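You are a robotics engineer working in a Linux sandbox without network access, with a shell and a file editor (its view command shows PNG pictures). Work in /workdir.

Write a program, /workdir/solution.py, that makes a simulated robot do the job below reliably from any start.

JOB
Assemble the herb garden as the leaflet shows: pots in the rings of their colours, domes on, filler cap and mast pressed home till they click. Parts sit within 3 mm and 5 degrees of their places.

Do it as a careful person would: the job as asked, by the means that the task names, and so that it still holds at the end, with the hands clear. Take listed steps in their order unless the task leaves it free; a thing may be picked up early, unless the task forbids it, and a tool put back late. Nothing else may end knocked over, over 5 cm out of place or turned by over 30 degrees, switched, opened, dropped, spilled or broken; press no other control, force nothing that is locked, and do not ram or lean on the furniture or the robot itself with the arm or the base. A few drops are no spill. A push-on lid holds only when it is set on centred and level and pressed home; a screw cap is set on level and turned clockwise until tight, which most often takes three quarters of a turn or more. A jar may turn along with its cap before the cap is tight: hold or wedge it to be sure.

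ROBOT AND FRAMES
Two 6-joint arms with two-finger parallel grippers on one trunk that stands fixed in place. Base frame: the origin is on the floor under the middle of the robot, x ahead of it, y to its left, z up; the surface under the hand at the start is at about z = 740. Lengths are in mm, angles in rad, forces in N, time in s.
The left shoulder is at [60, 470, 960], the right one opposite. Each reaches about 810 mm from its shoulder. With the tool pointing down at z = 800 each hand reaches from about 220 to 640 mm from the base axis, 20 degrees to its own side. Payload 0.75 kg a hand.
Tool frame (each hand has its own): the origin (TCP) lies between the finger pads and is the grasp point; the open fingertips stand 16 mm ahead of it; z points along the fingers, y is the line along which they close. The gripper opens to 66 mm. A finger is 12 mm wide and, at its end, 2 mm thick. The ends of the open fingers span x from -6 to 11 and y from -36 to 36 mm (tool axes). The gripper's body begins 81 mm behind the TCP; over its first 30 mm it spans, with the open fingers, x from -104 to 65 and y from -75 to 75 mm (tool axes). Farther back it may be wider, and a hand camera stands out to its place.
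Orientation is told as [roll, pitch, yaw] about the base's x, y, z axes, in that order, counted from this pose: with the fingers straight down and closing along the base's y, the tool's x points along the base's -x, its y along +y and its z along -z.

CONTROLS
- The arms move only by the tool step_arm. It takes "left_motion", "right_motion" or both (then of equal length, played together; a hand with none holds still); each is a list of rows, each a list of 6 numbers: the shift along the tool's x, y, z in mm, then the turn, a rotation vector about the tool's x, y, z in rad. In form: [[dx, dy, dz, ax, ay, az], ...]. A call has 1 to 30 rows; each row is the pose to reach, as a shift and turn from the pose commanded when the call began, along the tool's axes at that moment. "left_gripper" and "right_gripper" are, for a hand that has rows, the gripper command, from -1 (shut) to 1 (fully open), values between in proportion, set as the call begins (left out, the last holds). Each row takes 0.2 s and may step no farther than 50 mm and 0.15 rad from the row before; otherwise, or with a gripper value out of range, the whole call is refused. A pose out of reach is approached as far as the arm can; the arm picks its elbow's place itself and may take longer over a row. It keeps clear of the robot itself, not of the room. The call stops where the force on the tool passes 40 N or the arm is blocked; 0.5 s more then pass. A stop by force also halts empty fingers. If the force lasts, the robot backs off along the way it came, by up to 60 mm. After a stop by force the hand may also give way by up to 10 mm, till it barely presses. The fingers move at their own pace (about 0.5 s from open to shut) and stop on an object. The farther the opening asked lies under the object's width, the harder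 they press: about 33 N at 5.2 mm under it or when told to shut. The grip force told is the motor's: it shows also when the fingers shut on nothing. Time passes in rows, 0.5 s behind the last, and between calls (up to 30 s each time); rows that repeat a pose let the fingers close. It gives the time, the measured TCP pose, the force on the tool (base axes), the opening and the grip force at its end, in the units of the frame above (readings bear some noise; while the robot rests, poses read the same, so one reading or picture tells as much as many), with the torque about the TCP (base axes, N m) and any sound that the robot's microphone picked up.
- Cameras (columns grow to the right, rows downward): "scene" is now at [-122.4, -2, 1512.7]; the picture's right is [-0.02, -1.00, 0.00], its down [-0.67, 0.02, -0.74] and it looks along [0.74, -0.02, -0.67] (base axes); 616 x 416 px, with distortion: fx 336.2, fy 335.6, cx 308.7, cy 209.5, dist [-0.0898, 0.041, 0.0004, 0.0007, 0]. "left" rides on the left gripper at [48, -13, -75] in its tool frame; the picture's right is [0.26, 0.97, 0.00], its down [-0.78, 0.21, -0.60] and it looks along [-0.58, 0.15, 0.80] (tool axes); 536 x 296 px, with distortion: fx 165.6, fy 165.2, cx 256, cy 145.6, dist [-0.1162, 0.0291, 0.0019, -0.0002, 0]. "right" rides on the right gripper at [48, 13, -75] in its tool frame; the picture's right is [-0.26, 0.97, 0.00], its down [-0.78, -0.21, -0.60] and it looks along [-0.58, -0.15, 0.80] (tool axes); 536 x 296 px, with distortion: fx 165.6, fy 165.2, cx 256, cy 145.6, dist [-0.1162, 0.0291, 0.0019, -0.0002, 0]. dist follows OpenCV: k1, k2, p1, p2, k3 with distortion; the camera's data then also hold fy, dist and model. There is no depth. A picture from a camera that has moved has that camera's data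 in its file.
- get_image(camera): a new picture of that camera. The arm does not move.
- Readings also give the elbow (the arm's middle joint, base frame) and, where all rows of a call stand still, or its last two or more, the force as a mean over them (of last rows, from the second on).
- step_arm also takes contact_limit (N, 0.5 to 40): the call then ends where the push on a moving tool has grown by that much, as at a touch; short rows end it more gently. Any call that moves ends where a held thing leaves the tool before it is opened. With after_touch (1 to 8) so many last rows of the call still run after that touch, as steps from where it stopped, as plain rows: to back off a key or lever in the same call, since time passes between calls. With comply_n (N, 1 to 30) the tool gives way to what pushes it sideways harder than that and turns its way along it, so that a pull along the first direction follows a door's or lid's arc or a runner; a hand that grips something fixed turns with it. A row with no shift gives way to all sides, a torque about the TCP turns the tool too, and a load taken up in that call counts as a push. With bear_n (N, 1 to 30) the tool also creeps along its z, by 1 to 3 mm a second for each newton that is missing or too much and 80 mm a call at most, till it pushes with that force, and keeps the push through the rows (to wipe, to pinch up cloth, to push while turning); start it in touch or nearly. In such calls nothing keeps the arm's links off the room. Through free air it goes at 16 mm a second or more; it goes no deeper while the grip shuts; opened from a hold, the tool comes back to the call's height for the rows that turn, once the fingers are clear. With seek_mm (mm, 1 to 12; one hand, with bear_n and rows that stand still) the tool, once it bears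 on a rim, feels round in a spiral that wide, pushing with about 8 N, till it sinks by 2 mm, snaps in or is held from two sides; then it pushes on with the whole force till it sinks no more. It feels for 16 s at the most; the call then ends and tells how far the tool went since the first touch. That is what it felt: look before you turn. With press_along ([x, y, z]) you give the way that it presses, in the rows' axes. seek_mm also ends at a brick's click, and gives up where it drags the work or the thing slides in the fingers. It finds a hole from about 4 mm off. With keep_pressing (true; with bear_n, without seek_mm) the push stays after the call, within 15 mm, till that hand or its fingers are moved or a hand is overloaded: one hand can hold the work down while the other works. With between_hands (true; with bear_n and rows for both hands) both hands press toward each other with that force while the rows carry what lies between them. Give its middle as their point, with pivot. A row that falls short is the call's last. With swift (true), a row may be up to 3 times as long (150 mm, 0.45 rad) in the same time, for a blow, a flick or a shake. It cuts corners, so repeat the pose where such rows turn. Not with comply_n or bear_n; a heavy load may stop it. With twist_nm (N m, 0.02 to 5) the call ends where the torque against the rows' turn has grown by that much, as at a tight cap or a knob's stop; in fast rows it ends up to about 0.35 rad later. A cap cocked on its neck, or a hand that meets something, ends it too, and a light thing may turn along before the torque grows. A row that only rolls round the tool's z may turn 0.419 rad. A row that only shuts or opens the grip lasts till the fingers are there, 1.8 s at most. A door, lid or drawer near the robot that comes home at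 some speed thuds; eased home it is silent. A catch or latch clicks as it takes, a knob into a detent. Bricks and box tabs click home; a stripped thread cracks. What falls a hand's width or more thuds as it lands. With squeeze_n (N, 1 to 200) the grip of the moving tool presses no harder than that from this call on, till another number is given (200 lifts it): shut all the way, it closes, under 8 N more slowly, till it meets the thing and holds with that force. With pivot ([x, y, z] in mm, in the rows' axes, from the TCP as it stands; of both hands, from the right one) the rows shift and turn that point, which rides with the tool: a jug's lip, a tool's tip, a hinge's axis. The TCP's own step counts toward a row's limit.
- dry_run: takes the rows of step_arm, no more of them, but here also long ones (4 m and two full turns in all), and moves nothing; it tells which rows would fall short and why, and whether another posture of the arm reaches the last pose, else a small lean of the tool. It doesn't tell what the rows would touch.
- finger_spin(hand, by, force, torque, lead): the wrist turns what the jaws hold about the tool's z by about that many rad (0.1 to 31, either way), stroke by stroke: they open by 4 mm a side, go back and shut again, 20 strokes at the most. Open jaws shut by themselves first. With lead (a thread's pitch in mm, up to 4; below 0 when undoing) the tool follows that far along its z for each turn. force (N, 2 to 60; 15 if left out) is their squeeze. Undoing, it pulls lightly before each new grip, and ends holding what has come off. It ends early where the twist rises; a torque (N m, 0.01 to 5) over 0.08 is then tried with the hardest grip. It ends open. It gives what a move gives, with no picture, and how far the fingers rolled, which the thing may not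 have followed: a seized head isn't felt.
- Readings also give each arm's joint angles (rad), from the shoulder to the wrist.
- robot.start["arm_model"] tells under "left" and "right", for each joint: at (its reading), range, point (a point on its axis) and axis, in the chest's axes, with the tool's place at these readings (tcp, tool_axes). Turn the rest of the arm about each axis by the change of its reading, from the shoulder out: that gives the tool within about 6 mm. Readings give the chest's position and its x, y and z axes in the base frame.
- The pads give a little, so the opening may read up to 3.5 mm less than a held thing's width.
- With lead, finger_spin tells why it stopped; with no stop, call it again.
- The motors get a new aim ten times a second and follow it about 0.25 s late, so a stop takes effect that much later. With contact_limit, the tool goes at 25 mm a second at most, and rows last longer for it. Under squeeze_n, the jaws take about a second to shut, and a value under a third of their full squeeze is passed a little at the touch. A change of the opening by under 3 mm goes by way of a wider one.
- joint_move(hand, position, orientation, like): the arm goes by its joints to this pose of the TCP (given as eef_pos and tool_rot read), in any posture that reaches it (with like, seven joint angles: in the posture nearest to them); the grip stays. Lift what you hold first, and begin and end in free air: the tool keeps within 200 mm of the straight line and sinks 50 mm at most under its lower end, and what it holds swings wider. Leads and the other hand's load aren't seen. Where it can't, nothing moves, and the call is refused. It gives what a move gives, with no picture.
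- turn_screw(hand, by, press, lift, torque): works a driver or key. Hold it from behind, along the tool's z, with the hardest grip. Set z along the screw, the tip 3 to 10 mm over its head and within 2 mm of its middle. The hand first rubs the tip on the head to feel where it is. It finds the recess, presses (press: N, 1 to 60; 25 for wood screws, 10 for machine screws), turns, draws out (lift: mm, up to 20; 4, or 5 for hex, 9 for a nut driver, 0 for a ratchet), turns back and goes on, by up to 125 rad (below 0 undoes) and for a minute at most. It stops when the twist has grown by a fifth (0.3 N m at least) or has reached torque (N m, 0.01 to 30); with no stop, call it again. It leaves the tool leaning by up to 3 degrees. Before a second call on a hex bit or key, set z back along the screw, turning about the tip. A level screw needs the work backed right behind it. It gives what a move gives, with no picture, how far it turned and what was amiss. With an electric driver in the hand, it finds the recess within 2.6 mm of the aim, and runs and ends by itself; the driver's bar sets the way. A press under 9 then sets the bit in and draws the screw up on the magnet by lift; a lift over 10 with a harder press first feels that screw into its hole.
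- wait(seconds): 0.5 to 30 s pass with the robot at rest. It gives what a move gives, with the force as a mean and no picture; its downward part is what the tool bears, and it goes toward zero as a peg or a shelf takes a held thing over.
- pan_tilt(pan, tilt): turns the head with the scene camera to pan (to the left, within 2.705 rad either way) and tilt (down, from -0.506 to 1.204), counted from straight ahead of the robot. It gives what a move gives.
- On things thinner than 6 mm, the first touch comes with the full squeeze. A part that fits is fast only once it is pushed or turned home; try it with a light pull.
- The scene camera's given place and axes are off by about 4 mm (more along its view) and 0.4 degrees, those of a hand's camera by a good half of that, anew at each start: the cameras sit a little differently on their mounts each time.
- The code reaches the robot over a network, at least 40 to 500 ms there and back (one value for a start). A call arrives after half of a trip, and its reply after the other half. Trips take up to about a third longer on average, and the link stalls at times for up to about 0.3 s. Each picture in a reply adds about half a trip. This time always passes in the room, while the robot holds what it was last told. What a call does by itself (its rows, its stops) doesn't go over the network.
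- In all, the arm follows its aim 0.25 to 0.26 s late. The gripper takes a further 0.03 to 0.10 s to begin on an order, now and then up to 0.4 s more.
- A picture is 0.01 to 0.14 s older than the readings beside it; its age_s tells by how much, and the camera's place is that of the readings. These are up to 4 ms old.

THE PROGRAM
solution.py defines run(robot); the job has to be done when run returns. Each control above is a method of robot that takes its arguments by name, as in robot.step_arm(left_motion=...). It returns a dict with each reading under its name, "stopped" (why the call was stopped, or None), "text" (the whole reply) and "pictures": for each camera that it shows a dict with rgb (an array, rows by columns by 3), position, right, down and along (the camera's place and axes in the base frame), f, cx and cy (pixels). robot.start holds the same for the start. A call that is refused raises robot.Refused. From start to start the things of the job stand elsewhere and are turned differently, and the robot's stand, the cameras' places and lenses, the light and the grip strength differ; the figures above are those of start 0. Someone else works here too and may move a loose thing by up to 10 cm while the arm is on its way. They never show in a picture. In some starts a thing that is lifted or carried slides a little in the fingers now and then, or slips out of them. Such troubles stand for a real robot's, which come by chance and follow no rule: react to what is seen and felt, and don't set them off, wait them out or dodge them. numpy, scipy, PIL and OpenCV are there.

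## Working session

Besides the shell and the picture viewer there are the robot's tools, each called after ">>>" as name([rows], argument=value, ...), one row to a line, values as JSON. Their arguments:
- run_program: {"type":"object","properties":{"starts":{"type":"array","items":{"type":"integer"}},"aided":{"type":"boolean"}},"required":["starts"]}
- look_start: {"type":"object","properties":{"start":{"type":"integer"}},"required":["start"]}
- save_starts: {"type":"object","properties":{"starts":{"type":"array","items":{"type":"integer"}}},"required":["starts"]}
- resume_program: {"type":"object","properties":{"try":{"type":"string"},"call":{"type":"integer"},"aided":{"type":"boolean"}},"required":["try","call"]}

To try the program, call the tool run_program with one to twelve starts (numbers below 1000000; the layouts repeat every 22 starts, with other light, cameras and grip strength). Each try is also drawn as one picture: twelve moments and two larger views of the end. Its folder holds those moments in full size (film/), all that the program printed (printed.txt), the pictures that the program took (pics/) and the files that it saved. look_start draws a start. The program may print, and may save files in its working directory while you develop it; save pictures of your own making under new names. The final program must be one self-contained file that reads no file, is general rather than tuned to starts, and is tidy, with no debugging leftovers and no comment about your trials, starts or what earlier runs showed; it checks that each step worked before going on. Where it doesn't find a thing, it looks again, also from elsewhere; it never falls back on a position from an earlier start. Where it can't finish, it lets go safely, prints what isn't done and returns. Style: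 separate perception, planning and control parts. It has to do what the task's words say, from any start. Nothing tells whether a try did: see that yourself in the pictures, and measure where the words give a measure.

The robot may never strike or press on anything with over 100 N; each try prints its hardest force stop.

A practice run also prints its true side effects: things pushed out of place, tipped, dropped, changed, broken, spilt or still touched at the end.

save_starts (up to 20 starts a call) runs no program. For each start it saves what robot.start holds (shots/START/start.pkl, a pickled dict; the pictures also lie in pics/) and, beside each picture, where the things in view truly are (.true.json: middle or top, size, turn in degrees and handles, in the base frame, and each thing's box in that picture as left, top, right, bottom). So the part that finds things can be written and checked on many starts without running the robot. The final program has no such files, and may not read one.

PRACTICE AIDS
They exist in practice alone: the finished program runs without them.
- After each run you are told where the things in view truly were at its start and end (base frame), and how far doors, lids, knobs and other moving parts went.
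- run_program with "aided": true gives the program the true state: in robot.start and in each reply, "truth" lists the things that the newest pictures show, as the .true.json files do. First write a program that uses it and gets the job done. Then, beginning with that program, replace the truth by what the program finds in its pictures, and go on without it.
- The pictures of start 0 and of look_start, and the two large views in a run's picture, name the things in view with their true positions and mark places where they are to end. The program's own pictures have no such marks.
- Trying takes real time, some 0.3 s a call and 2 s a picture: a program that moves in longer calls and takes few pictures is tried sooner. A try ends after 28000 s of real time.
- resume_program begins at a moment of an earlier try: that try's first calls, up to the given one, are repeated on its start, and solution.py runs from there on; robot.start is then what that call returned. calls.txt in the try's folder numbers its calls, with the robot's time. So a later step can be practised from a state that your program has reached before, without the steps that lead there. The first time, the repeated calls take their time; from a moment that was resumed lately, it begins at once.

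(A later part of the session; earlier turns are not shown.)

```bash
cd /workdir && cat src/g_routes.py src/h_calibration.py src/i_choices.py src/m_arm.py
```

```text
REACH = 585.0
CRUISE_Z = TABLE_Z + 125


def bearing(side, point):
    return float(np.arctan2(*(point[:2] - SHOULDER[side][:2])[::-1]))


def stretch(side, tool):
    return norm(tool[:3, 3] - HAND * tool[:3, 2] - SHOULDER[side])


def posture(side, tool, near=np.array([0.0, 0, 1.5, 0, 1.2, 0])):
    """Joint angles for the pose that keep away from the arm's limits, or None."""
    wrist = tool[:3, 3] - HAND * tool[:3, 2] - SHOULDER[side]
    if not 280 < norm(wrist) < REACH or norm(wrist[:2]) < 200:
        return None
    q = joint_angles(side, tool, near)
    if q is None or abs(q[4]) < 0.25 or (q < JOINT_LOW + 0.12).any() or (q > JOINT_HIGH - 0.12).any():
        return None
    return q


def drawn_in(side, tool, limit=REACH - 10):
    """The pose, shifted level toward the shoulder as far as it takes to reach it."""
    wrist = tool[:3, 3] - HAND * tool[:3, 2] - SHOULDER[side]
    excess = norm(wrist[:2]) - np.sqrt(max(limit ** 2 - wrist[2] ** 2, 1.0))
    return shifted(tool, -max(excess, 0.0) * unit(wrist * (1, 1, 0)))


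def viewpoint(side, target, distance, heading, lean, spin=0.0, aim=18 * DEG):
    """A tool pose whose camera has the target in the clear, ahead of the fingers."""
    tool = leaning((0, 0, 0), heading, lean, spin)
    camera = np.array([48, 13 if side == "right" else -13, -75])
    return drawn_in(side, shifted(tool, target - apply(tool, camera + distance * (rot(-Y * aim) @ Z))))


def straight(start, goal, step=25.0):
    """The poses after the start on the straight way to the goal."""
    twist = twist_between(start, goal)
    count = int(max(1, np.ceil(norm(twist[:3]) / step), np.ceil(norm(twist[3:]) / (0.004 * step))))
    return [nudged(start, twist * k / count) for k in range(1, count + 1)]


def follow(side, q, poses):
    """The joint angles that go through the poses without a jump, or None."""
    path = []
    for tool in poses:
        following = posture(side, tool, q)
        if following is None or np.abs(following - q).max() > 0.45:
            return None
        path.append(q := following)
    return path


def finger_points():
    lines = [((x0, y0, 15.6), (x1, y1, z1)) for x0, x1, z1 in ((-3, -25, -52), (3.6, 0, -48), (9.5, 21, -40))
             for y0, y1 in ((0, 5.5), (3.2, 26.5))]
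    blade = np.vstack([np.linspace(a, b, 9) for a, b in lines])
    return np.vstack([blade, list(itertools.product((-20, 3, 26), (7, 26.5), (-55, -70)))])


FINGER_POINTS = finger_points()
HAND_BALLS = np.array([(x, y, -96, 17) for x in (-25, 0, 25) for y in np.linspace(-60, 60, 6)]
                      + [(48, y, -86, 19) for y in (-13, 13)]
                      + [(x, y, z, 20) for x in (-55, -85) for y in (-12, 12) for z in (-100, -130)]
                      + [(0, 0, -140, 45), (0, 0, -195, 45)], float)


def arm_balls(side, q, opening, cargo=None):
    """Rows of x, y, z and radius that cover the arm and its cargo (points in the tool frame)."""
    tool, points, _ = chain(side, q)
    finger = FINGER_POINTS + Y * opening / 2
    dots = np.vstack([finger, finger * (1, -1, 1)] + ([] if cargo is None else [cargo]))
    links = np.vstack([np.linspace(points[1], points[2], 5), np.linspace(points[2], points[3], 6)])
    return np.vstack([np.c_[apply(tool, dots), np.zeros(len(dots))],
                      np.c_[apply(tool, HAND_BALLS[:, :3]), HAND_BALLS[:, 3]],
                      np.c_[links, np.full(len(links), 42.0)]])


class Room:
    """What an arm must keep clear of: the table, its own stand, posed shapes and the other arm."""

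    STAND = box((-400, 165), (-400, 400), (0, 915))

    def __init__(self, things, other_arm):
        self.things = [(solid, inv(T)) for shape, T in things for solid in shape.solids] + [(self.STAND, np.eye(4))]
        self.other_arm = other_arm[other_arm[:, 3] > 0]

    def gaps(self, balls):
        """The least clearance of each set of balls, up to 50 mm."""
        balls = np.asarray(balls)
        centres, radii = balls[..., :3].reshape(-1, 3), balls[..., 3].ravel()
        gap = np.minimum(centres[:, 2] - TABLE_Z - radii, 50.0)
        for solid, back in self.things:
            local = apply(back, centres)
            near = (np.maximum(solid.low - local, local - solid.high).max(1) < radii + 50).nonzero()
            gap[near] = np.minimum(gap[near], solid.distance(local[near]) - radii[near])
        apart = (cdist(centres, self.other_arm[:, :3]) - self.other_arm[:, 3]).min(1)
        return np.minimum(gap, apart - radii - 15).reshape(len(balls), -1).min(1)


def route(side, q, goal, room, opening, cargo=None, margin=30.0):
    """Joint angles along a way to the goal that keeps clear of the room, or None."""
    start, last = chain(side, q)[0], posture(side, goal, q)
    if last is None:
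        return None
    near = norm((goal - start)[:2, 3]) < 60
    ways = [[goal]] if near or min(start[2, 3], goal[2, 3]) > CRUISE_Z else []
    lifts = [(rise, back) for rise in (0, 40, 80, 130, 200, 280) for back in (0, 60, 140)]
    for rise, back in sorted(lifts, key=lambda lift: lift[0] + 1.5 * lift[1]):
        height = min(max(start[2, 3], goal[2, 3], 0 if near else CRUISE_Z) + rise, 1120)
        above = [drawn_in(side, shifted(T, Z * max(height - T[2, 3], 0)), min(stretch(side, T), REACH - 5) - back)
                 for T in (start, goal)]
        ways += [[above[1], goal], [above[0], goal], above + [goal]]
    first_gap, last_gap = room.gaps([arm_balls(side, end, opening, cargo) for end in (q, last)])
    best, least_lack = None, 0.6
    for way in ways:
        poses = [T for a, b in zip([start] + way, way) if norm(twist_between(a, b)) > 1e-6 for T in straight(a, b)]
        path = follow(side, q, poses or [goal])
        if path is None:
            continue
        dense = np.array([p for a, b in zip([q] + path, path) for p in ((a + b) / 2, b)])
        balls = np.array([arm_balls(side, p, opening, cargo) for p in dense])
        tips = balls[:, 0, :3]
        near_start = first_gap - 2 + 0.15 * np.linalg.norm(tips - apply(start, FINGER_POINTS[0] + Y * opening / 2), axis=1)
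        near_goal = last_gap - 2 + 0.15 * np.linalg.norm(tips - tips[-1], axis=1)
        wanted = np.minimum(margin, np.minimum(near_start, near_goal))
        lack = ((wanted - room.gaps(balls)) / np.maximum(wanted, 4.0)).max()
        if lack <= 0:
            return path
        if lack < least_lack:
            best, least_lack = path, lack
    return best


class Calibration:
    """Finds both arms' joint offsets from sightings of the trough, which stands level on the table."""

    OFFSET_SPREAD = np.array([1.2, 1.2, 1.2, 3.0, 2.0, 3.0]) * DEG
    NOISE = np.array([1.0, 1.0, 1.2, 0.3 * DEG, 0.3 * DEG, 0.3 * DEG])

    def __init__(self, trough):
        self.prior = np.r_[np.zeros(12), trough[:2, 3], yaw_of(trough)]
        self.spread = np.r_[self.OFFSET_SPREAD, self.OFFSET_SPREAD, 5.0, 5.0, 1.0 * DEG]
        self.state, self.covariance = self.prior, np.diag(self.spread ** 2)
        self.sightings = []

    def offsets(self, side, state=None):
        state = self.state if state is None else state
        return state[:6] if side == "left" else state[6:12]

    def trough(self, state=None):
        x, y, yaw = (self.state if state is None else state)[12:]
        return upright(x, y, TABLE_Z, yaw)

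    def _miss(self, state, side, read_q, relative):
        tool = chain(side, read_q + self.offsets(side, state))[0]
        return twist_between(self.trough(state), tool @ relative)

    def _gains(self, function):
        return np.array([(function(self.state + step) - function(self.state)) / step.sum()
                         for step in np.diag(self.spread * 1e-3)]).T

    def expected(self, side, read_q):
        """Where the trough should appear from these joint readings."""
        relative = inv(chain(side, read_q + self.offsets(side))[0]) @ self.trough()
        gains = self._gains(lambda state: self._miss(state, side, read_q, relative))
        covariance = gains @ self.covariance @ gains.T + np.diag((2 * self.NOISE) ** 2)
        return Fit(self.trough(), np.linalg.cholesky(covariance))

    def add(self, side, read_q, tool, fit):
        spread = np.hypot(self.NOISE, np.linalg.norm(fit.slack, axis=1))
        self.sightings.append((side, read_q, inv(tool) @ fit.T, spread))
        for _ in range(5):
            trust = [1 / noise / np.sqrt(1 + np.mean((self._miss(self.state, *seen) / noise) ** 2) / 4)
                     for *seen, noise in self.sightings]

            def misses(state):
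                return np.concatenate([(state - self.prior) / self.spread]
                                      + [self._miss(state, *s[:3]) * w for s, w in zip(self.sightings, trust)])

            gains = self._gains(misses)
            self.covariance = np.linalg.inv(gains.T @ gains)
            self.state = self.state - self.covariance @ gains.T @ misses(self.state)


def backed(tool, distance):
    """The pose on the way in to a grip, which runs between straight down and along the fingers."""
    return shifted(tool, distance * unit(Z - tool[:3, 2]))


def lifted(tool, height):
    return shifted(tool, Z * height)


def effort(side, poses, room, opening):
    """How awkward the poses are for the arm; infinite if one is out of reach or touches something."""
    postures = [posture(side, poses[0])]
    if postures[0] is None or follow(side, postures[0], straight(poses[0], poses[-1])) is None:
        return np.inf
    postures += [posture(side, tool, postures[0]) for tool in poses[1:]]
    if any(q is None for q in postures):
        return np.inf
    gap = room.gaps([arm_balls(side, q, opening) for q in postures]).min()
    q = postures[0]
    strain = (max(max(stretch(side, tool) for tool in poses) - 540, 0) / 25) ** 2
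    return np.inf if gap < 0.5 else strain + 8 * np.exp(-gap / 4) + 0.4 * (q[3] ** 2 + q[5] ** 2) + 0.1 / q[4] ** 2


def easiest(options, cost):
    """The least cost and the option that has it."""
    costs = [cost(option) for option in options]
    return min(costs), options[int(np.argmin(costs))]


def taking_effort(side, tool, room, opening):
    return effort(side, [tool, lifted(tool, 45), backed(tool, 20), backed(tool, 45), backed(tool, 70)], room, opening)


def best_turn(part, seat, held, room):
    """The effort and the turn of the part with which it is best set on its seat."""
    def cost(turn):
        tool = seat @ turn @ inv(held)
        return effort(part.hand, [tool, backed(tool, 20), backed(tool, 50), lifted(tool, part.entry + 30)],
                      room, part.width + 8)

    return easiest(part.turns, cost)


def best_grip(part, lies, seat, room):
    """The effort and the tool's pose in the part's frame that serve best both to take it and to set it."""
    plans = []
    for rank, grip in enumerate(part.grips):
        taking, turn = easiest(part.turns, lambda t: taking_effort(part.hand, lies @ t @ grip, room, part.width + 12))
        plans.append((0.4 * rank + taking + best_turn(part, seat, inv(grip), room)[0], turn @ grip))
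        if plans[-1][0] < 0.4 * rank + 1.0:
            break
    return min(plans, key=lambda plan: plan[0])


# ======================================================================
# Control
# ======================================================================

class Setback(Exception):
    """A step did not go as planned."""


class Arm:
    """Moves one tool to true poses, making up for the joints' offsets, play and softness."""

    STIFFNESS = np.array([43.0, 100.0, 100.0, 10.0, 37.0, 10.0])

    def __init__(self, robot, side):
        self.robot, self.side = robot, side
        self.home = leaning(SHOULDER[side] + (280, 0, 70), 0, 0)
        self.offsets = np.zeros(6)
        self.trim = np.zeros((2, 6))
        self.going = np.zeros(6)
        self.note(robot.start)
        self.command = self.read
        self.camera = HandCamera(robot.start["pictures"][side], self.read, self.opening)

    @property
    def q(self):
        return self.read_q + self.offsets

    @property
    def tool(self):
        return chain(self.side, self.q)[0]

    def note(self, reply):
        side, self.reply = self.side, reply
        self.opening = reply[side + "_opening"]
        self.read_q = np.delete(reply[side + "_joint angles"], 2)
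        turn = Rotation.from_euler("xyz", reply[side + "_tool_rot"]).as_matrix()
        self.note_pose(pose(reply[side + "_eef_pos"], turn @ FINGERS_DOWN))

    def note_pose(self, read):
        """Refine the coarse joint readings by the finer reading of the tool's pose."""
        scale = np.array([1, 1, 1, 200, 200, 200.0])
        jacobian = arm_jacobian(self.side, self.read_q) * scale[:, None]
        miss = twist_between(chain(self.side, self.read_q)[0], read) * scale
        self.read_q = self.read_q + np.linalg.solve(jacobian.T @ jacobian + 100 * np.eye(6), jacobian.T @ miss)
        self.read = read

    def look(self):
        picture = self.robot.get_image(camera=self.side)["pictures"][self.side]
        self.note_pose(self.camera.read_tool(picture))
        return self.camera.view(picture, self.tool, self.opening)

    def lead(self, q, going):
        """How far each joint's aim must lie ahead of it while it goes down (-1) or up (1)."""
        torque = gravity_torque(self.side, q)
        middle = np.array([0, -5, -6, 0, 0, 0]) - torque * (0, 2.9, 0, 10, 8, 10)
        play = np.array([2.5, 12 + 1.1 * torque[1], 7.3, 2.5, 3, 3])
        return (middle + going * play) / 1000 + self.trim.mean(0) + going * (self.trim[1] - self.trim[0]) / 2

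    def rows(self, path, force):
        """The poses to command so that the joints follow the path and the tool pushes with the force."""
        aims, before = [], self.q
        for q in path:
            self.going = np.clip(self.going + (q - before) / 0.0008, -1, 1)
            strain = arm_jacobian(self.side, q)[:3].T @ force / 1000 / self.STIFFNESS
            aims.append(chain(self.side, q - self.offsets + self.lead(q, self.going) + strain)[0])
            before = q
        return aims

    def run(self, path, force=np.zeros(3), rest=1, opening=None):
        fingers = {} if opening is None else {self.side + "_gripper": opening / 33 - 1}
        play({self: self.rows(path, force)}, rest, **fingers)

    def learn(self, wanted):
        """Adjust the leads by what the last free move fell short of the wanted joint angles."""
        short = np.clip(wanted - self.q, -0.03, 0.03)
        share = np.array([1 - self.going, 1 + self.going]) / 2
        self.trim += short * (0.3 + 0.7 * share) * (0.4, 0.7, 0.5, 0.15, 0.2, 0.15)

    def miss(self, goal):
        twist = twist_between(self.tool, goal)
        return norm(twist[:3]) + 60 * norm(twist[3:])

    def glide(self, goal, step=25.0, **options):
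        """Go straight to the goal, which may lie in touch with something."""
        path = follow(self.side, self.q, straight(self.tool, goal, step))
        if path is None:
            raise Setback(f"the {self.side} arm cannot reach there")
        self.run(path, **options)
        return path[-1]

    def wiggle(self, goal, radius=4.0):
        """Circle round a goal that lies a little beyond what the held part rests on."""
        turns = np.arange(1, 25) * np.pi / 4
        spiral = [shifted(goal, radius * min(a / 14, 1) * np.array([np.cos(a), np.sin(a), 0])) for a in turns]
        self.run(follow(self.side, self.q, spiral + [goal]))

    def grip(self, opening, **options):
        options[self.side + "_gripper"] = float(np.clip(opening / 33 - 1, -1, 1))
        play({self: [self.command]}, 2, **options)

    def park(self):
        self.note(self.robot.joint_move(hand=self.side, position=self.home[:3, 3].tolist(), orientation=[0, 0, 0]))
        self.command = self.home


def play(aims, rest=1, **options):
    """Send each arm through its poses; all lists are equally long."""
    arms = list(aims)
    frames, before = [], [arm.command for arm in arms]
    for frame in zip(*aims.values()):
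        twists = [twist_between(a, b) for a, b in zip(before, frame)]
        count = 1 + int(max(max(norm(t[:3]) / 45, norm(t[3:]) / 0.14) for t in twists))
        frames += [[nudged(a, t * (k + 1) / count) for a, t in zip(before, twists)] for k in range(count)]
        before = frame
    frames += [before] * rest
    for first in range(0, len(frames), 30):
        chunk = frames[first:first + 30]
        for k, arm in enumerate(arms):
            local = [inv(arm.command) @ frame[k] for frame in chunk]
            options[arm.side + "_motion"] = [np.r_[T[:3, 3], rotvec(T[:3, :3])].tolist() for T in local]
        reply = arms[0].robot.step_arm(**options)
        cut_short = reply["stopped"] or "out of reach" in reply["text"]
        for arm, last in zip(arms, chunk[-1]):
            arm.note(reply)
            arm.command = arm.read if cut_short else last
        if cut_short:
            raise Setback(reply["stopped"] or "a pose was out of reach")
```

```bash
cd /workdir && cat src/p_job.py dev/base.py dev/devlib.py dev/e7.py dev/build.sh dev/shapefit.py dev/plan1.py mont.py
```

```text
class Job:
    """The steps of the assembly."""

    def __init__(self, robot):
        self.robot = robot
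        self.arms = {side: Arm(robot, side) for side in SHOULDER}
        self.layout = Layout()

    def other(self, arm):
        return self.arms["left" if arm.side == "right" else "right"]

    def room(self, arm, *without):
        other = self.other(arm)
        return Room(self.layout.things(*without), arm_balls(other.side, other.q, other.opening))

    def travel(self, arm, goal, cargo=None, opening=None):
        widest = max(arm.opening, opening or 0)
        path = route(arm.side, arm.q, goal, self.room(arm), widest, cargo)
        if path is None:
            raise Setback(f"no clear way for the {arm.side} arm")
        arm.run(path, opening=opening)
        arm.learn(path[-1])

    def go_home(self, arm):
        if norm((arm.tool - arm.home)[:3, 3]) > 40:
            self.travel(arm, arm.home, opening=66)

    # ---- calibration

    def calibrate(self):
        calibration = Calibration(self.layout.where["trough"])
        middle = apply(self.layout.where["trough"], (0, 0, 50))
        for arm in self.arms.values():
            for turn, lean, spin in ((0, 25, 0), (-25, 35, -35), (25, 35, 35), (10, 15, -40), (-10, 15, 40)):
                heading = bearing(arm.side, middle) + turn * DEG
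                self.travel(arm, viewpoint(arm.side, middle, 240, heading, lean * DEG, spin * DEG))
                view = arm.look()
                fit = self.layout.fit(view, "trough", calibration.expected(arm.side, arm.read_q))
                if fit.support > 0.62:
                    calibration.add(arm.side, arm.read_q, view.tool, fit)
                for each in self.arms.values():
                    each.offsets = calibration.offsets(each.side)
            self.go_home(arm)
        self.layout.put("trough", calibration.trough())

    # ---- taking a part

    def close_in(self, arm, name, grip, opening):
        """Bring the open fingers round a thing, steering by the hand's camera; gives its pose."""
        self.travel(arm, backed(self.layout.where[name] @ grip, 70), opening=opening)
        doubt = 7.0
        for distance in (22, 0, 0, 0):
            fit = self.layout.sight(arm.look(), name, doubt)
            if fit.support < 0.45:
                raise Setback(f"the {name} is not where it was")
            self.layout.put(name, levelled(fit.T, self.layout.where[name][2, 3]))
            goal, doubt = backed(fit.T @ grip, distance), 1.5
            if arm.miss(goal) < 2.2:
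                break
            arm.learn(arm.glide(goal, 15))
        return fit.T

    def take(self, name):
        """Grip the part and lift it; gives its pose in the tool's frame."""
        part, arm = PARTS[name], self.arms[PARTS[name].hand]
        cost, grip = best_grip(part, self.layout.where[name], self.layout.seat(name), self.room(arm, name))
        if cost == np.inf:
            raise Setback(f"no way to hold the {name}")
        lies = self.close_in(arm, name, grip, min(part.width + 24, 66))
        held = inv(arm.tool) @ lies
        held[1, 3] -= (held @ grip)[1, 3]
        arm.grip(0)
        if abs(arm.opening - part.width) > 5:
            raise Setback(f"the fingers did not close on the {name}")
        del self.layout.where[name]
        arm.glide(lifted(arm.tool, 45), 10)
        return self.in_hand(arm, arm.look(), name, held)

    def in_hand(self, arm, view, name, held):
        """Find the held part again, in case it has moved in the fingers."""
        view.screens = []
        fit = locate([view], SHAPES[name], Fit(arm.tool @ held, slack_of(1.5, 1.5, 1.5, 1.5)))
        return inv(arm.tool) @ fit.T

    # ---- fitting a part

    def measure(self, arm, name, held):
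        """The seat's pose as the camera sees it, and the part's pose in the tool's frame."""
        view, part = arm.look(), PARTS[name]
        held = self.in_hand(arm, view, name, held)
        base = self.layout.sight(view, part.base, 4.0, [(part.shape, arm.tool @ held)])
        return base.T @ part.seat, held

    def fit_in(self, name, held):
        part, arm = PARTS[name], self.arms[PARTS[name].hand]
        cost, turn = best_turn(part, self.layout.seat(name), held, self.room(arm))
        self.travel(arm, lifted(self.layout.seat(name), part.entry + 30) @ turn @ inv(held),
                    apply(held, part.shape.hull_points()))

        def over(height):
            return seat @ pose(Z * height) @ turn @ inv(held)

        def offset():
            return (inv(seat) @ arm.tool @ held)[:3, 3]

        seat, held = self.measure(arm, name, held)
        for _ in range(4):
            for height in (12, 5, 3, 3):
                arm.learn(arm.glide(over(part.entry + height), 8))
                seat, held = self.measure(arm, name, held)
                if height < 6 and norm(offset()[:2]) < 1.0:
                    break
            arm.glide(over(-4), 4)
            seat, held = self.measure(arm, name, held)
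            if offset()[2] > 2:
                arm.wiggle(over(-4))
                seat, held = self.measure(arm, name, held)
            if offset()[2] < self.DEPTH.get(name, 2):
                break
        if name in ("cap", "mast"):
            for newtons in (6, 12, 18, 24):
                arm.glide(over(0), force=-Z * newtons, rest=2)
                seat, held = self.measure(arm, name, held)
                if "click" in arm.reply["text"]:
                    break
            arm.glide(arm.tool)
        arm.grip(part.width + 10)
        self.layout.where[name] = self.layout.seat(name)
        self.layout.fitted.append(name)
        arm.glide(backed(arm.tool, 50), 12)
        self.layout.sight(arm.look(), name)

    DEPTH = {"cap": 9, "float": 6}

    # ---- the trough

    def draw_trough_near(self):
        start = self.layout.where["trough"]
        goal = upright(415, -15, TABLE_Z, -np.pi / 2)
        grips = {}
        for arm, sign in zip(self.arms.values(), (-1, 1)):
            room = self.room(arm, "trough")
            options = [grip for y in (-25, -40, -10) for grip in grips_at((133.5 * sign, y, 62), (15, 25, 35, 45), np.pi / 2)]
            grips[arm] = easiest(options, lambda g: sum(taking_effort(arm.side, T @ g, room, 34) for T in (start, goal)))[1]
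            self.close_in(arm, "trough", grips[arm], 34)
        for arm in grips:
            arm.grip(0)
        start = self.layout.where["trough"]
        way = straight(start, goal, 8)
        pull = 8 * unit((goal - start)[:3, 3])
        holds = {arm: inv(start) @ arm.tool for arm in grips}
        play({arm: arm.rows(follow(arm.side, arm.q, [T @ hold for T in way]), pull) for arm, hold in holds.items()})
        play({arm: arm.rows([arm.q], 0 * pull) for arm in grips})
        ends = [arm.tool @ inv(hold) for arm, hold in holds.items()]
        self.layout.put("trough", levelled(sum(ends) / 2, TABLE_Z))
        for arm in grips:
            arm.grip(30)
        for arm in grips:
            arm.glide(backed(arm.tool, 70), 15)
        self.layout.put("trough", levelled(self.layout.sight(arm.look(), "trough", 5).T, TABLE_Z))
import sys,glob,pickle,json
for f in sorted(glob.glob('/workdir/src/[a-y]_*.py')): exec(compile(open(f).read(),f,'exec'))
np.set_printoptions(precision=2,suppress=True,linewidth=200)
def draw(view,items,scale=3,crop=True,rot180=False,pad=15,size=None):
    im=cv2.resize(view.rgb.astype(np.uint8),None,fx=scale,fy=scale,interpolation=cv2.INTER_CUBIC)[:,:,::-1].copy()
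    allp=[]
    for shape,T in items:
        o=Outline(view,shape,T)
        if not len(o): continue
        d,c=o.match(1.5)
        for p,dd,cc in zip(o.pixels,d,c):
            cv2.circle(im,tuple(np.rint((p+0.5)*scale-0.5).astype(int)),1,(0,255,0) if cc>0.15 and abs(dd)<0.9 else (0,0,255),-1)
        allp.append(o.pixels)
    if crop and allp:
        a=np.vstack(allp); lo=((a.min(0)-pad).clip(0)*scale).astype(int); hi=((a.max(0)+pad)*scale).astype(int)
        im=im[lo[1]:hi[1],lo[0]:hi[0]]
    if rot180: im=im[::-1,::-1].copy()
    return im
def montage(ims,cols,out='/workdir/m.png',cell=(400,300),labels=None):
    w,h=cell; M=np.zeros((h*((len(ims)+cols-1)//cols),w*cols,3),np.uint8)
    for k,i in enumerate(ims):
        s=min(w/i.shape[1],h/i.shape[0]); i=cv2.resize(i,(max(1,int(i.shape[1]*s)),max(1,int(i.shape[0]*s))),interpolation=cv2.INTER_AREA if s<1 else cv2.INTER_LINEAR)
        if labels: cv2.putText(i,str(labels[k]),(2,12),0,0.45,(0,255,255),1)
        M[k//cols*h:k//cols*h+i.shape[0],k%cols*w:k%cols*w+i.shape[1]]=i
    cv2.imwrite(out,M)
R0=np.diag([-1.,1,-1])
def rotm(rpy): return Rotation.from_euler('xyz',rpy).as_matrix()@R0
_cams={}
def handcam(start,h):
    if (start,h) not in _cams:
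        d=pickle.load(open(f'/workdir/shots/{start}/start.pkl','rb'))
        _cams[start,h]=HandCamera(d['pictures'][h],pose(d[h+'_eef_pos'],rotm(d[h+'_tool_rot'])),d[h+'_opening'])
    return _cams[start,h]
def load(run,start=''):
    p=glob.glob(f'/workdir/runs/{run:03d}_start{start}'+('' if start!='' else '*'))[0]; start=int(p.split('start')[1]); out=[]
    for e in pickle.load(open(p+'/log.pkl','rb')):
        c=handcam(start,e['hand']); v=c.view(e['pic'],c.read_tool(e['pic']),e['read'][e['hand']+'_opening']); v.e=e; v.start=start; out.append(v)
    return out
def things(start):
    T={}
    for c in ['scene','left','right']:
        for t in json.load(open(f'/workdir/shots/{start}/pics/000_{c}.true.json'))['things']: T[(t['name'],tuple(t['centre']))]=t
    return list(T.values())
OFF={'herb trough':(0,-18.5),'grow lamp':(0,0)}
def tpose(t):
    T=upright(t['centre'][0],t['centre'][1],t['foot_top_z'][0],t['yaw']*DEG)
    return T@pose((*OFF.get(t['name'],(0,0)),0))
def true(start,name,i=0): return tpose([t for t in things(start) if t['name']==name][i])
NAMES = {'herb trough': 'trough', 'pot deck': 'deck', 'grow lamp': 'lamp', 'lamp mast': 'mast', 'mast holder': 'holder', 'float gauge': 'float', 'filler cap': 'cap', 'basil pot': 'green pot', 'thyme pot': 'yellow pot', 'sage pot': 'purple pot', 'seedling dome': 'dome'}
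def tposes(truth):
    out={}; k=0
    for t in truth or []:
        n=NAMES.get(t['name'])
        if n is None: continue
        if n=='dome': n=list(RING_XY)[k]+' dome'; k+=1
        out[n]=tpose(t)
    return out
def deg(t): return np.r_[t[:3],t[3:]/DEG]
def views(run,start):
    L=pickle.load(open(f'/workdir/runs/{run:03d}_start{start}/log.pkl','rb')); out=[]; cams={}
    for e in L['views']:
        if e['hand']=='scene': v=View(e['pic'])
        else:
            h=e['hand']
            if h not in cams:
                c=HandCamera.__new__(HandCamera); c.mount=e['mount']; w=View(e['pic'],pose(rotation=rot(X*np.pi))); c.size=w.rgb.shape[1::-1]
                px=np.stack(np.meshgrid(*(np.arange(0.5,n,2) for n in c.size)),-1); c.rays=apply(c.mount@w.camera,w.on_plane(px,-200)); c.masks={}; cams[h]=c
            v=cams[h].view(e['pic'],e['tool'],e['opening'])
        v.e=e; v.tag=e['tag']; v.hand=e['hand']; v.W=tposes(e['truth']); v.start=start; out.append(v)
    return out
def crop(v,p,r,scale=4):
    c=v.project(np.array(p,float)); k=max(8,int(r*v.focal[0]/norm(v.eye-p))); x,y=np.rint(c).astype(int)
    im=np.pad(v.rgb.astype(np.uint8),((400,400),(400,400),(0,0)))[np.clip(y,-200,500)+400-k:np.clip(y,-200,500)+400+k,np.clip(x,-200,700)+400-k:np.clip(x,-200,700)+400+k,::-1]
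    im=cv2.resize(im,None,fx=scale,fy=scale,interpolation=cv2.INTER_CUBIC)
    return im if v.hand=='scene' else im[::-1,::-1].copy()


# ---- development aids ----
import pickle, time, traceback, sys
np.set_printoptions(precision=2, suppress=True, linewidth=200)
VIEWS, CALLS, TAG = [], [], ['']
class Logged:
    def __init__(s, r): s.r = r; s.start = r.start; s.Refused = r.Refused
    def __getattr__(s, name):
        def call(**k):
            o = getattr(s.r, name)(**k)
            CALLS.append(dict(name=name, args=k, tag=TAG[0], out={a: b for a, b in o.items() if a != 'pictures'}))
            if name == 'get_image' and k['camera'] == 'scene':
                VIEWS.append(dict(hand='scene', pic=o['pictures']['scene'], tag=TAG[0], truth=o.get('truth'), call=len(CALLS)))
            if name == 'get_image': s.last_image = o
            if name not in ('get_image',):
                ex = [l for l in o['text'].split('\n') if l.strip() and not l.startswith(('left_', 'right_', 'chest', 'head', 'time_s', 'truth', 'left joints', 'right joints'))]
                if ex or o.get('stopped'): print('   [%d %s]' % (len(CALLS), name), o.get('stopped'), ex)
            return o
        return call
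_look = Arm.look
def look(self):
    v = _look(self); o = self.robot.last_image
    VIEWS.append(dict(hand=self.side, pic=o['pictures'][self.side], tool=v.tool, read_q=self.read_q.copy(), mount=self.camera.mount, opening=self.opening, tag=TAG[0], truth=o.get('truth'), call=len(CALLS)))
    return v
Arm.look = look
def dump(extra=None):
    pickle.dump(dict(views=VIEWS, calls=CALLS, extra=extra), open('log.pkl', 'wb'))
NAMES = {'herb trough': 'trough', 'pot deck': 'deck', 'grow lamp': 'lamp', 'lamp mast': 'mast', 'mast holder': 'holder', 'float gauge': 'float', 'filler cap': 'cap', 'basil pot': 'green pot', 'thyme pot': 'yellow pot', 'sage pot': 'purple pot', 'seedling dome': 'dome'}
def truth_poses(truth):
    out = {}; k = 0
    for t in truth:
        n = NAMES.get(t['name'])
        if n is None: continue
        if n == 'dome': n = list(RING_XY)[k] + ' dome'; k += 1
        T = upright(t['centre'][0], t['centre'][1], t['foot_top_z'][0], t['yaw'] * DEG)
        out[n] = T @ pose((0, -18.5, 0)) if n == 'trough' else T
    return out
def deg(t): return np.r_[t[:3], t[3:] / DEG]

def wrap_print(cls, name, fn):
    old = getattr(cls, name)
    def new(self, *a, **k):
        r = old(self, *a, **k); fn(self, r, *a, **k); return r
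    setattr(cls, name, new)
FITS = []
_locate = locate
def locate(views, shape, prior):
    f = _locate(views, shape, prior); n = [k for k, s in SHAPES.items() if s is shape]
    if n and VIEWS:
        VIEWS[-1].setdefault('fits', []).append((n[0], f.T, f.support, f.count, prior.T)); FITS.append('%s %.2f/%d' % (n[0], f.support, f.count))
    return f
def fits():
    s = ' | '.join(FITS); FITS.clear(); return s
def _m(self, r, arm, name, held):
    seat, h = r[:2]; rel = inv(seat) @ arm.tool @ h
    print('  v%d off' % (len(VIEWS) - 1), rel[:3, 3], 'rot', np.array([rel[0, 2], rel[1, 2], wrap(yaw_of(rel), 2 * np.pi / len(PARTS[name].turns))]) / DEG, 'F', arm.reply[arm.side + '_contact_force'], fits())
wrap_print(Job, 'measure', _m)
wrap_print(Job, 'close_in', lambda self, r, arm, name, grip, op: print('  v%d close_in' % (len(VIEWS) - 1), name, deg(twist_between(r @ grip, arm.tool)), 'lean %.0f' % (np.arccos(-arm.tool[2, 2]) / DEG), fits()))
wrap_print(Job, 'take', lambda self, r, name: print('  v%d took' % (len(VIEWS) - 1), name, 'opening', self.arms[PARTS[name].hand].opening, 'tilt %.1f' % (tilt_of(self.arms[PARTS[name].hand].tool @ r) / DEG), fits()))
wrap_print(Job, 'calibrate', lambda self, r: print('cal', [a.offsets / DEG for a in self.arms.values()], fits()))
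wrap_print(Arm, 'wiggle', lambda self, r, *a, **k: print('  wiggled'))
def report(job):
    o = job.robot.get_image(camera='scene'); W = truth_poses(o['truth']); T = W['trough']
    return {t['name']: (apply(inv(T), t['centre']).round(1).tolist(), t['foot_top_z'][0] - 740, t['tilt']) for t in o['truth'] if norm(apply(inv(T), t['centre'])[:2]) < 135}
def run(robot):
    robot = Logged(robot)
    try: explore(robot)
    except Exception: traceback.print_exc(file=sys.stdout)
    dump()
def explore(robot):
    job = Job(robot)
    for a in job.arms.values(): a.park()
    robot.pan_tilt(pan=0.0, tilt=0.8)
    def survey():
        for n, T in truth_poses(robot.get_image(camera='scene')['truth']).items():
            if n not in job.layout.fitted and not (n.endswith('dome') and n in job.layout.where or n.endswith('dome') and job.layout.fitted): job.layout.put(n, T)
    survey(); TAG[0] = 'cal'; job.calibrate()
    for name in ['float', 'drag', 'deck', 'cap', 'green pot', 'yellow pot', 'purple pot', 'green dome', 'yellow dome', 'purple dome']:
        TAG[0] = name; print('==', name, job.arms['left'].reply['time_s'], job.arms['right'].reply['time_s']); survey()
        if name == 'drag': job.draw_trough_near(); print(job.layout.where['trough'][:2, 3], yaw_of(job.layout.where['trough']) / DEG)
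        else: job.fit_in(name, job.take(name))
        print(fits())
        for a in job.arms.values(): job.go_home(a)
        print(report(job))
#!/bin/bash
# build.sh [dev files...] -> solution.py
cd /workdir; cat src/[a-z]_*.py > solution.py
for f in "$@"; do cat dev/$f >> solution.py; done
python -m py_compile solution.py && wc -l solution.py
from base import *
def shapefit(build,par,free,obs,iters=8,reach=(3,3,2,2,1.5),sig=3.0,verbose=True):
    """obs: list of dict(view,T,prior,slack[,kw])"""
    par=dict(par); p0=dict(par)
    for it in range(iters):
        rc=reach[min(it,len(reach)-1)]
        H=np.eye(len(free))/sig**2; g=np.array([(p0[k]-par[k])/sig**2 for k in free]); sup=[]; rms=[]
        cache={}
        for ob in obs:
            kw=ob.get('kw',{}); key=str(kw)
            if key not in cache: cache[key]=(build(par,**kw),[build({**par,k:par[k]+1e-3},**kw) for k in free])
            S,Ss=cache[key]; v=ob['view']
            f=refine([v],S,ob['T'],Fit(ob['prior'],ob['slack']),(rc,rc)); ob['T']=T=f.T; sup.append(f.support)
            o=Outline(v,S,T)
            if len(o)<8: continue
            d,c=o.match(rc); J=o.jacobian(); eye=apply(inv(T),v.eye); r0=S.seen_from(eye)[0]
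            Js=[]
            for S2 in Ss:
                r=S2.seen_from(eye)[0]
                Js.append(((v.project(apply(T,r[o.index,:3]))-o.pixels)*o.normal).sum(1)/1e-3 if r.shape==r0.shape else 0*d)
            Js=np.array(Js).T; w=o.weight*c*(c>0.08)/(1+(d/(rc*0.4))**2)**2/0.36
            St=np.linalg.inv(ob['slack']@ob['slack'].T)
            A=J.T@(J*w[:,None])+St; B=J.T@(Js*w[:,None]); gp=J.T@(w*d)+St@twist_between(T,ob['prior'])
            H+=Js.T@(Js*w[:,None])-B.T@np.linalg.solve(A,B); g+=Js.T@(w*d)-B.T@np.linalg.solve(A,gp)
            rms.append(np.sqrt((w*d*d).sum()/max(w.sum(),1e-9)))
        st=np.linalg.solve(H,g)
        for k,s in zip(free,st): par[k]+=float(s)
    sd=np.sqrt(np.diag(np.linalg.inv(H)))
    if verbose:
        print(' '.join(f'{k}={par[k]:.2f}({s:.2f})' for k,s in zip(free,sd))); print('support',np.array(sup),'rms %.2f'%np.mean(rms))
    return par

def gather(V,name,shape,maxd,slack,kw={},minfrac=0.45,minsup=0.45,tag=None):
    obs=[]
    for v in V:
        if v.hand=='scene' or name not in v.W: continue
        P=v.W[name]
        if norm(v.eye-P[:3,3])>maxd or len(Outline(v,shape,P))<minfrac*shape.seen_from(apply(inv(P),v.eye))[1].sum(): continue
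        f=locate([v],shape,Fit(P,slack))
        if f.support>minsup: obs.append(dict(view=v,T=f.T,prior=P,slack=slack,kw=kw))
    return sorted(obs,key=lambda o:norm(o['view'].eye-o['T'][:3,3]))
from base import *
import time
for s in range(22):
    lay=Layout(); lay.where=tposes(things(s))
    home={h:arm_balls(h,posture(h,leaning(SHOULDER[h]+(280,0,70),0,0)),66) for h in SHOULDER}
    out=[]; t=time.time()
    for n,p in PARTS.items():
        if n=='deck': lay.put('trough',upright(415,-15,740,-np.pi/2))
        if n in lay.where:
            c,g=best_grip(p,lay.where[n],lay.seat(n),Room(lay.things(n),home['left' if p.hand=='right' else 'right']))
            out.append('%s %.1f/%d'%(n[:1]+n.split()[-1][:3],c,round(np.arccos(-g[2,2])/DEG)))
        lay.where[n]=lay.seat(n); lay.fitted.append(n)
    print(s,' '.join(out),'%.0fs'%(time.time()-t))
import sys,cv2,numpy as np
# usage: mont.py out cols scale [r] files...
out=sys.argv[1]; cols=int(sys.argv[2]); sc=float(sys.argv[3]); fs=sys.argv[4:]
rot=False
if fs[0]=='r': rot=True; fs=fs[1:]
ims=[]
for f in fs:
    crop=None
    if ':' in f: f,c=f.split(':'); crop=[int(x) for x in c.split(',')]
    im=cv2.imread(f)
    if crop: im=im[crop[1]:crop[3],crop[0]:crop[2]]
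    if rot and 'scene' not in f: im=im[::-1,::-1]
    im=cv2.resize(im,None,fx=sc,fy=sc,interpolation=cv2.INTER_CUBIC if sc>=1 else cv2.INTER_AREA)
    cv2.putText(im,f.split('/')[-1][:-4],(2,12),0,0.45,(0,0,255),1)
    ims.append(im)
h=max(i.shape[0] for i in ims); w=max(i.shape[1] for i in ims)
M=np.zeros((h*((len(ims)+cols-1)//cols),w*cols,3),np.uint8)
for k,i in enumerate(ims): M[k//cols*h:k//cols*h+i.shape[0],k%cols*w:k%cols*w+i.shape[1]]=i
cv2.imwrite(out,M)
```

View /workdir/start0/pics/000_scene.png

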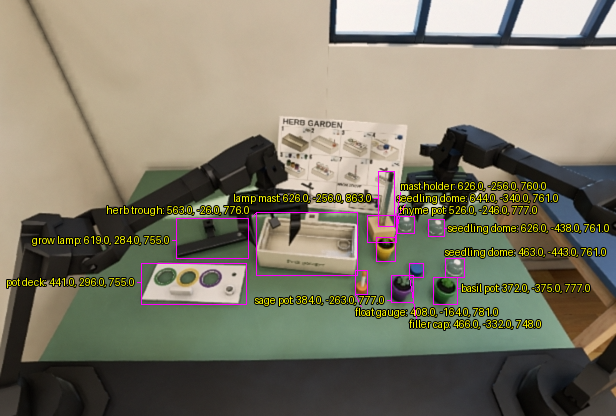

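```bash
cd /workdir && cat runs/012_start10/printed.txt | cut -c1-260; ls runs/012_start10; cat shots/0/pics/000_scene.true.json | head -c 5000
```

```text
cal [array([ 0.01, -0.45,  0.32,  1.81, -1.41,  1.13]), array([ 0.1 , -0.41,  0.42, -1.21,  0.46,  0.45])] trough 0.78/341 | trough 0.87/313 | trough 0.75/296 | trough 0.88/374 | trough 0.83/321 | trough 0.91/392 | trough 0.74/299 | trough 0.77/254 | trough 0.
== float 57.1 110.3
  v14 close_in float [ 1.41  0.82 -0.49  0.05 -0.28  0.01] lean 30 float 0.88/128 | float 0.91/131 | float 0.92/133
  v15 took float opening 8.5 tilt 0.8 float 0.98/122
  v16 off [-2.9   2.79 46.37] rot [-0.11  0.02 -0.13] F [-6.2, -3.3, 1.0] float 0.90/112 | trough 0.78/192
  v17 off [ 0.02  1.66 31.62] rot [-0.02  0.43  0.01] F [0.4, 0.9, 2.1] float 0.77/96 | trough 0.70/147
  v18 off [ 1.81  2.75 26.2 ] rot [-0.32  0.48  0.35] F [0.9, 1.2, 2.2] float 0.82/103 | trough 0.69/147
  v19 off [-0.27 -0.45 17.64] rot [ 0.1   0.52 -0.45] F [4.7, 2.7, -1.6] float 0.74/93 | trough 0.69/141
  v20 off [-1.48  2.24  5.7 ] rot [ 0.97 -1.54  0.02] F [-0.8, -0.9, 8.6] float 0.62/79 | trough 0.66/134
  wiggled
  v21 off [-3.01  3.95  5.34] rot [ 1.26 -1.43 -0.29] F [5.8, 3.1, 4.5] float 0.68/87 | trough 0.66/128
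trough 0.78/170 | float 0.54/55
{'herb trough': ([0.0, 18.5, 36.0], 0.0, 0), 'float gauge': ([103.3, 31.6, 51.0], 10.0, 0)}
== drag 57.1 160.6
  v27 close_in trough [-0.81 -0.37  0.38  0.04  0.04  0.  ] lean 25 trough 0.89/189 | trough 0.65/95 | trough 0.62/76
  v30 close_in trough [-0.37 -0.31 -0.21  0.22  0.13 -0.21] lean 15 trough 0.91/163 | trough 0.92/141 | trough 0.88/127
[399.05 -17.2 ] -90.00905695679495
trough 0.93/170
{'herb trough': ([-0.0, 18.5, 36.0], 0.0, 0), 'float gauge': ([103.0, 31.5, 51.0], 10.0, 0)}
== deck 207.7 212.7
  v37 close_in deck [-1.37 -0.54 -0.23 -0.06  0.11 -0.27] lean 15 deck 0.92/297 | deck 0.91/243 | deck 0.91/220 | deck 0.92/223
  v38 took deck opening 11.4 tilt 0.3 deck 0.89/148
  v39 off [-1.43 -2.42 45.95] rot [0.51 0.82 0.26] F [-3.5, 4.3, -1.5] deck 0.90/152 | trough 0.00/0
  v40 off [-2.22 -1.05 28.59] rot [ 0.18  0.52 -0.05] F [0.4, -0.9, -0.3] deck 0.77/132 | trough 1.00/31
  v41 off [-0.77 -1.71 23.4 ] rot [-0.04  0.02  0.03] F [1.0, -1.2, 0.1] deck 0.80/139 | trough 1.00/32
  v42 off [ 0.81  0.1  23.11] rot [-0.06  0.12 -0.06] F [-1.5, 2.0, -0.2] deck 0.79/138 | trough 1.00/32
  v43 off [2.31 3.2  7.12] rot [-0.56 -1.32  0.12] F [-0.3, 1.9, 7.9] deck 0.84/141 | trough 0.99/62
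  wiggled
  v44 off [ 4.08 -0.54  1.71] rot [-1.92 -0.24 -0.12] F [4.6, -5.1, 0.1] deck 0.76/131 | trough 0.89/64
trough 0.68/104 | deck 0.71/188
{'herb trough': ([-0.0, 18.5, 36.0], 0.0, 0), 'float gauge': ([105.0, 30.5, 51.0], 10.0, 2), 'pot deck': ([3.0, -0.5, 82.0], 62.0, 2)}
== cap 265.8 212.7
  v51 close_in cap [ 1.25 -0.21  0.14 -0.12 -0.33 -0.33] lean 5 cap 0.91/88 | cap 0.83/80 | cap 0.90/86 | cap 0.92/88
  v52 took cap opening 33.9 tilt 0.3 cap 0.96/67
  v53 off [-2.26  1.04 42.92] rot [ 0.53  1.93 -0.48] F [-2.9, -4.1, -0.4] cap 0.88/61 | trough 0.73/194 | deck 0.13/9
  v54 off [ 2.12 -1.47 19.75] rot [ 0.03 -1.5   0.19] F [1.3, 0.4, 1.5] cap 0.86/59 | trough 0.70/155 | deck 0.51/31
  v55 off [ 1.28 -0.43 15.18] rot [ 0.25 -0.18 -0.25] F [-4.2, -3.5, 0.7] cap 0.84/58 | trough 0.68/141 | deck 0.33/37
  v56 off [ 0.14  0.85 14.16] rot [-0.03 -0.08  0.12] F [-3.2, -4.2, 0.8] cap 0.87/60 | trough 0.72/160 | deck 0.21/27
  v57 off [-1.18  2.   -0.23] rot [-0.26 -0.73  0.26] F [0.7, 0.0, 5.4] cap 0.88/61 | trough 0.92/205 | deck 0.57/49
   [130 step_arm] None ['heard: snap']
  v58 off [-0.3   1.09 -0.24] rot [-0.02 -0.15 -0.  ] F [8.8, 10.5, 5.6] cap 0.93/65 | trough 0.91/199 | deck 0.52/44
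  v59 off [-0.29  1.1  -0.12] rot [ 0.06 -0.29 -0.05] F [13.1, 15.1, 15.7] cap 0.91/63 | trough 0.90/171 | deck 0.62/51
  v60 off [-0.29  1.18 -0.37] rot [ 0.17 -0.18  0.2 ] F [15.7, 17.5, 27.1] cap 0.87/60 | trough 0.90/170 | deck 0.57/50
   [136 step_arm] stopped in row 3 (right hand): the force on the tool passed its limit at 49 N (the readings are from after the stop); the commanded pose is now the measured one ['heard: pop', 'stops so far: 1, the hardest at 49 N', 'stopped in row 3 (right h
Traceback (most recent call last):
  File "solution.py", line 1349, in run
    try: explore(robot)
         ~~~~~~~^^^^^^^
  File "solution.py", line 1363, in explore
    else: job.fit_in(name, job.take(name))
          ~~~~~~~~~~^^^^^^^^^^^^^^^^^^^^^^
  File "solution.py", line 1243, in fit_in
    arm.glide(over(0), force=-Z * newtons, rest=2)
    ~~~~~~~~~^^^^^^^^^^^^^^^^^^^^^^^^^^^^^^^^^^^^^
  File "solution.py", line 1080, in glide
    self.run(path, **options)
    ~~~~~~~~^^^^^^^^^^^^^^^^^
  File "solution.py", line 1063, in run
    play({self: self.rows(path, force)}, rest, **fingers)
    ~~~~^^^^^^^^^^^^^^^^^^^^^^^^^^^^^^^^^^^^^^^^^^^^^^^^^
  File "solution.py", line 1119, in play
    raise Setback(reply["stopped"] or "a pose was out of reach")
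<run_path>.Setback: stopped in row 3 (right hand): the force on the tool passed its limit at 49 N (the readings are from after the stop); the commanded pose is now the measured one
calls.txt
film
film.png
log.pkl
pics
printed.txt
solution.py
{"time_s": 0.0, "things": [{"name": "herb trough", "centre": [563.0, -26.0, 776.0], "size": [280.0, 177.0, 72.0], "yaw": -98.0, "tilt": 0, "foot_top_z": [740.0, 812.0], "box": [256, 212, 357, 275]}, {"name": "float gauge", "centre": [408.0, -164.0, 781.0], "size": [30.0, 30.0, 82.0], "yaw": -105.0, "tilt": 0, "foot_top_z": [740.0, 822.0], "box": [355, 270, 367, 294]}, {"name": "pot deck", "centre": [441.0, 296.0, 755.0], "size": [264.0, 124.0, 30.0], "yaw": -93.0, "tilt": 0, "foot_top_z": [740.0, 770.0], "box": [141, 263, 246, 304]}, {"name": "basil pot", "centre": [372.0, -375.0, 777.0], "size": [55.0, 55.0, 75.0], "yaw": -56.0, "tilt": 0, "foot_top_z": [740.0, 815.0], "box": [433, 277, 457, 304]}, {"name": "seedling dome", "centre": [463.0, -443.0, 761.0], "size": [48.0, 48.0, 43.0], "yaw": -100.0, "tilt": 0, "foot_top_z": [740.0, 783.0], "box": [445, 258, 464, 277]}, {"name": "thyme pot", "centre": [526.0, -246.0, 777.0], "size": [55.0, 55.0, 75.0], "yaw": -81.0, "tilt": 0, "foot_top_z": [740.0, 815.0], "box": [376, 237, 395, 261]}, {"name": "seedling dome", "centre": [644.0, -340.0, 761.0], "size": [48.0, 48.0, 43.0], "yaw": -78.0, "tilt": 0, "foot_top_z": [740.0, 783.0], "box": [397, 216, 414, 233]}, {"name": "sage pot", "centre": [384.0, -263.0, 777.0], "size": [55.0, 55.0, 75.0], "yaw": -54.0, "tilt": 0, "foot_top_z": [740.0, 815.0], "box": [391, 275, 413, 302]}, {"name": "seedling dome", "centre": [626.0, -438.0, 761.0], "size": [48.0, 48.0, 43.0], "yaw": -52.0, "tilt": 0, "foot_top_z": [740.0, 783.0], "box": [428, 219, 444,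 236]}, {"name": "grow lamp", "centre": [619.0, 284.0, 755.0], "size": [220.0, 111.0, 30.0], "yaw": -72.0, "tilt": 0, "foot_top_z": [740.0, 770.0], "box": [176, 218, 248, 258]}, {"name": "filler cap", "centre": [466.0, -332.0, 748.0], "size": [36.0, 36.0, 17.0], "yaw": -66.0, "tilt": 0, "foot_top_z": [740.0, 757.0], "box": [409, 263, 423, 277]}, {"name": "lamp mast", "centre": [626.0, -256.0, 863.0], "size": [16.0, 16.0, 230.0], "yaw": -82.0, "tilt": 0, "foot_top_z": [748.0, 978.0], "box": [378, 171, 394, 226]}, {"name": "mast holder", "centre": [626.0, -256.0, 760.0], "size": [70.0, 70.0, 40.0], "yaw": -82.0, "tilt": 0, "foot_top_z": [740.0, 780.0], "box": [367, 215, 396, 242]}]}
```

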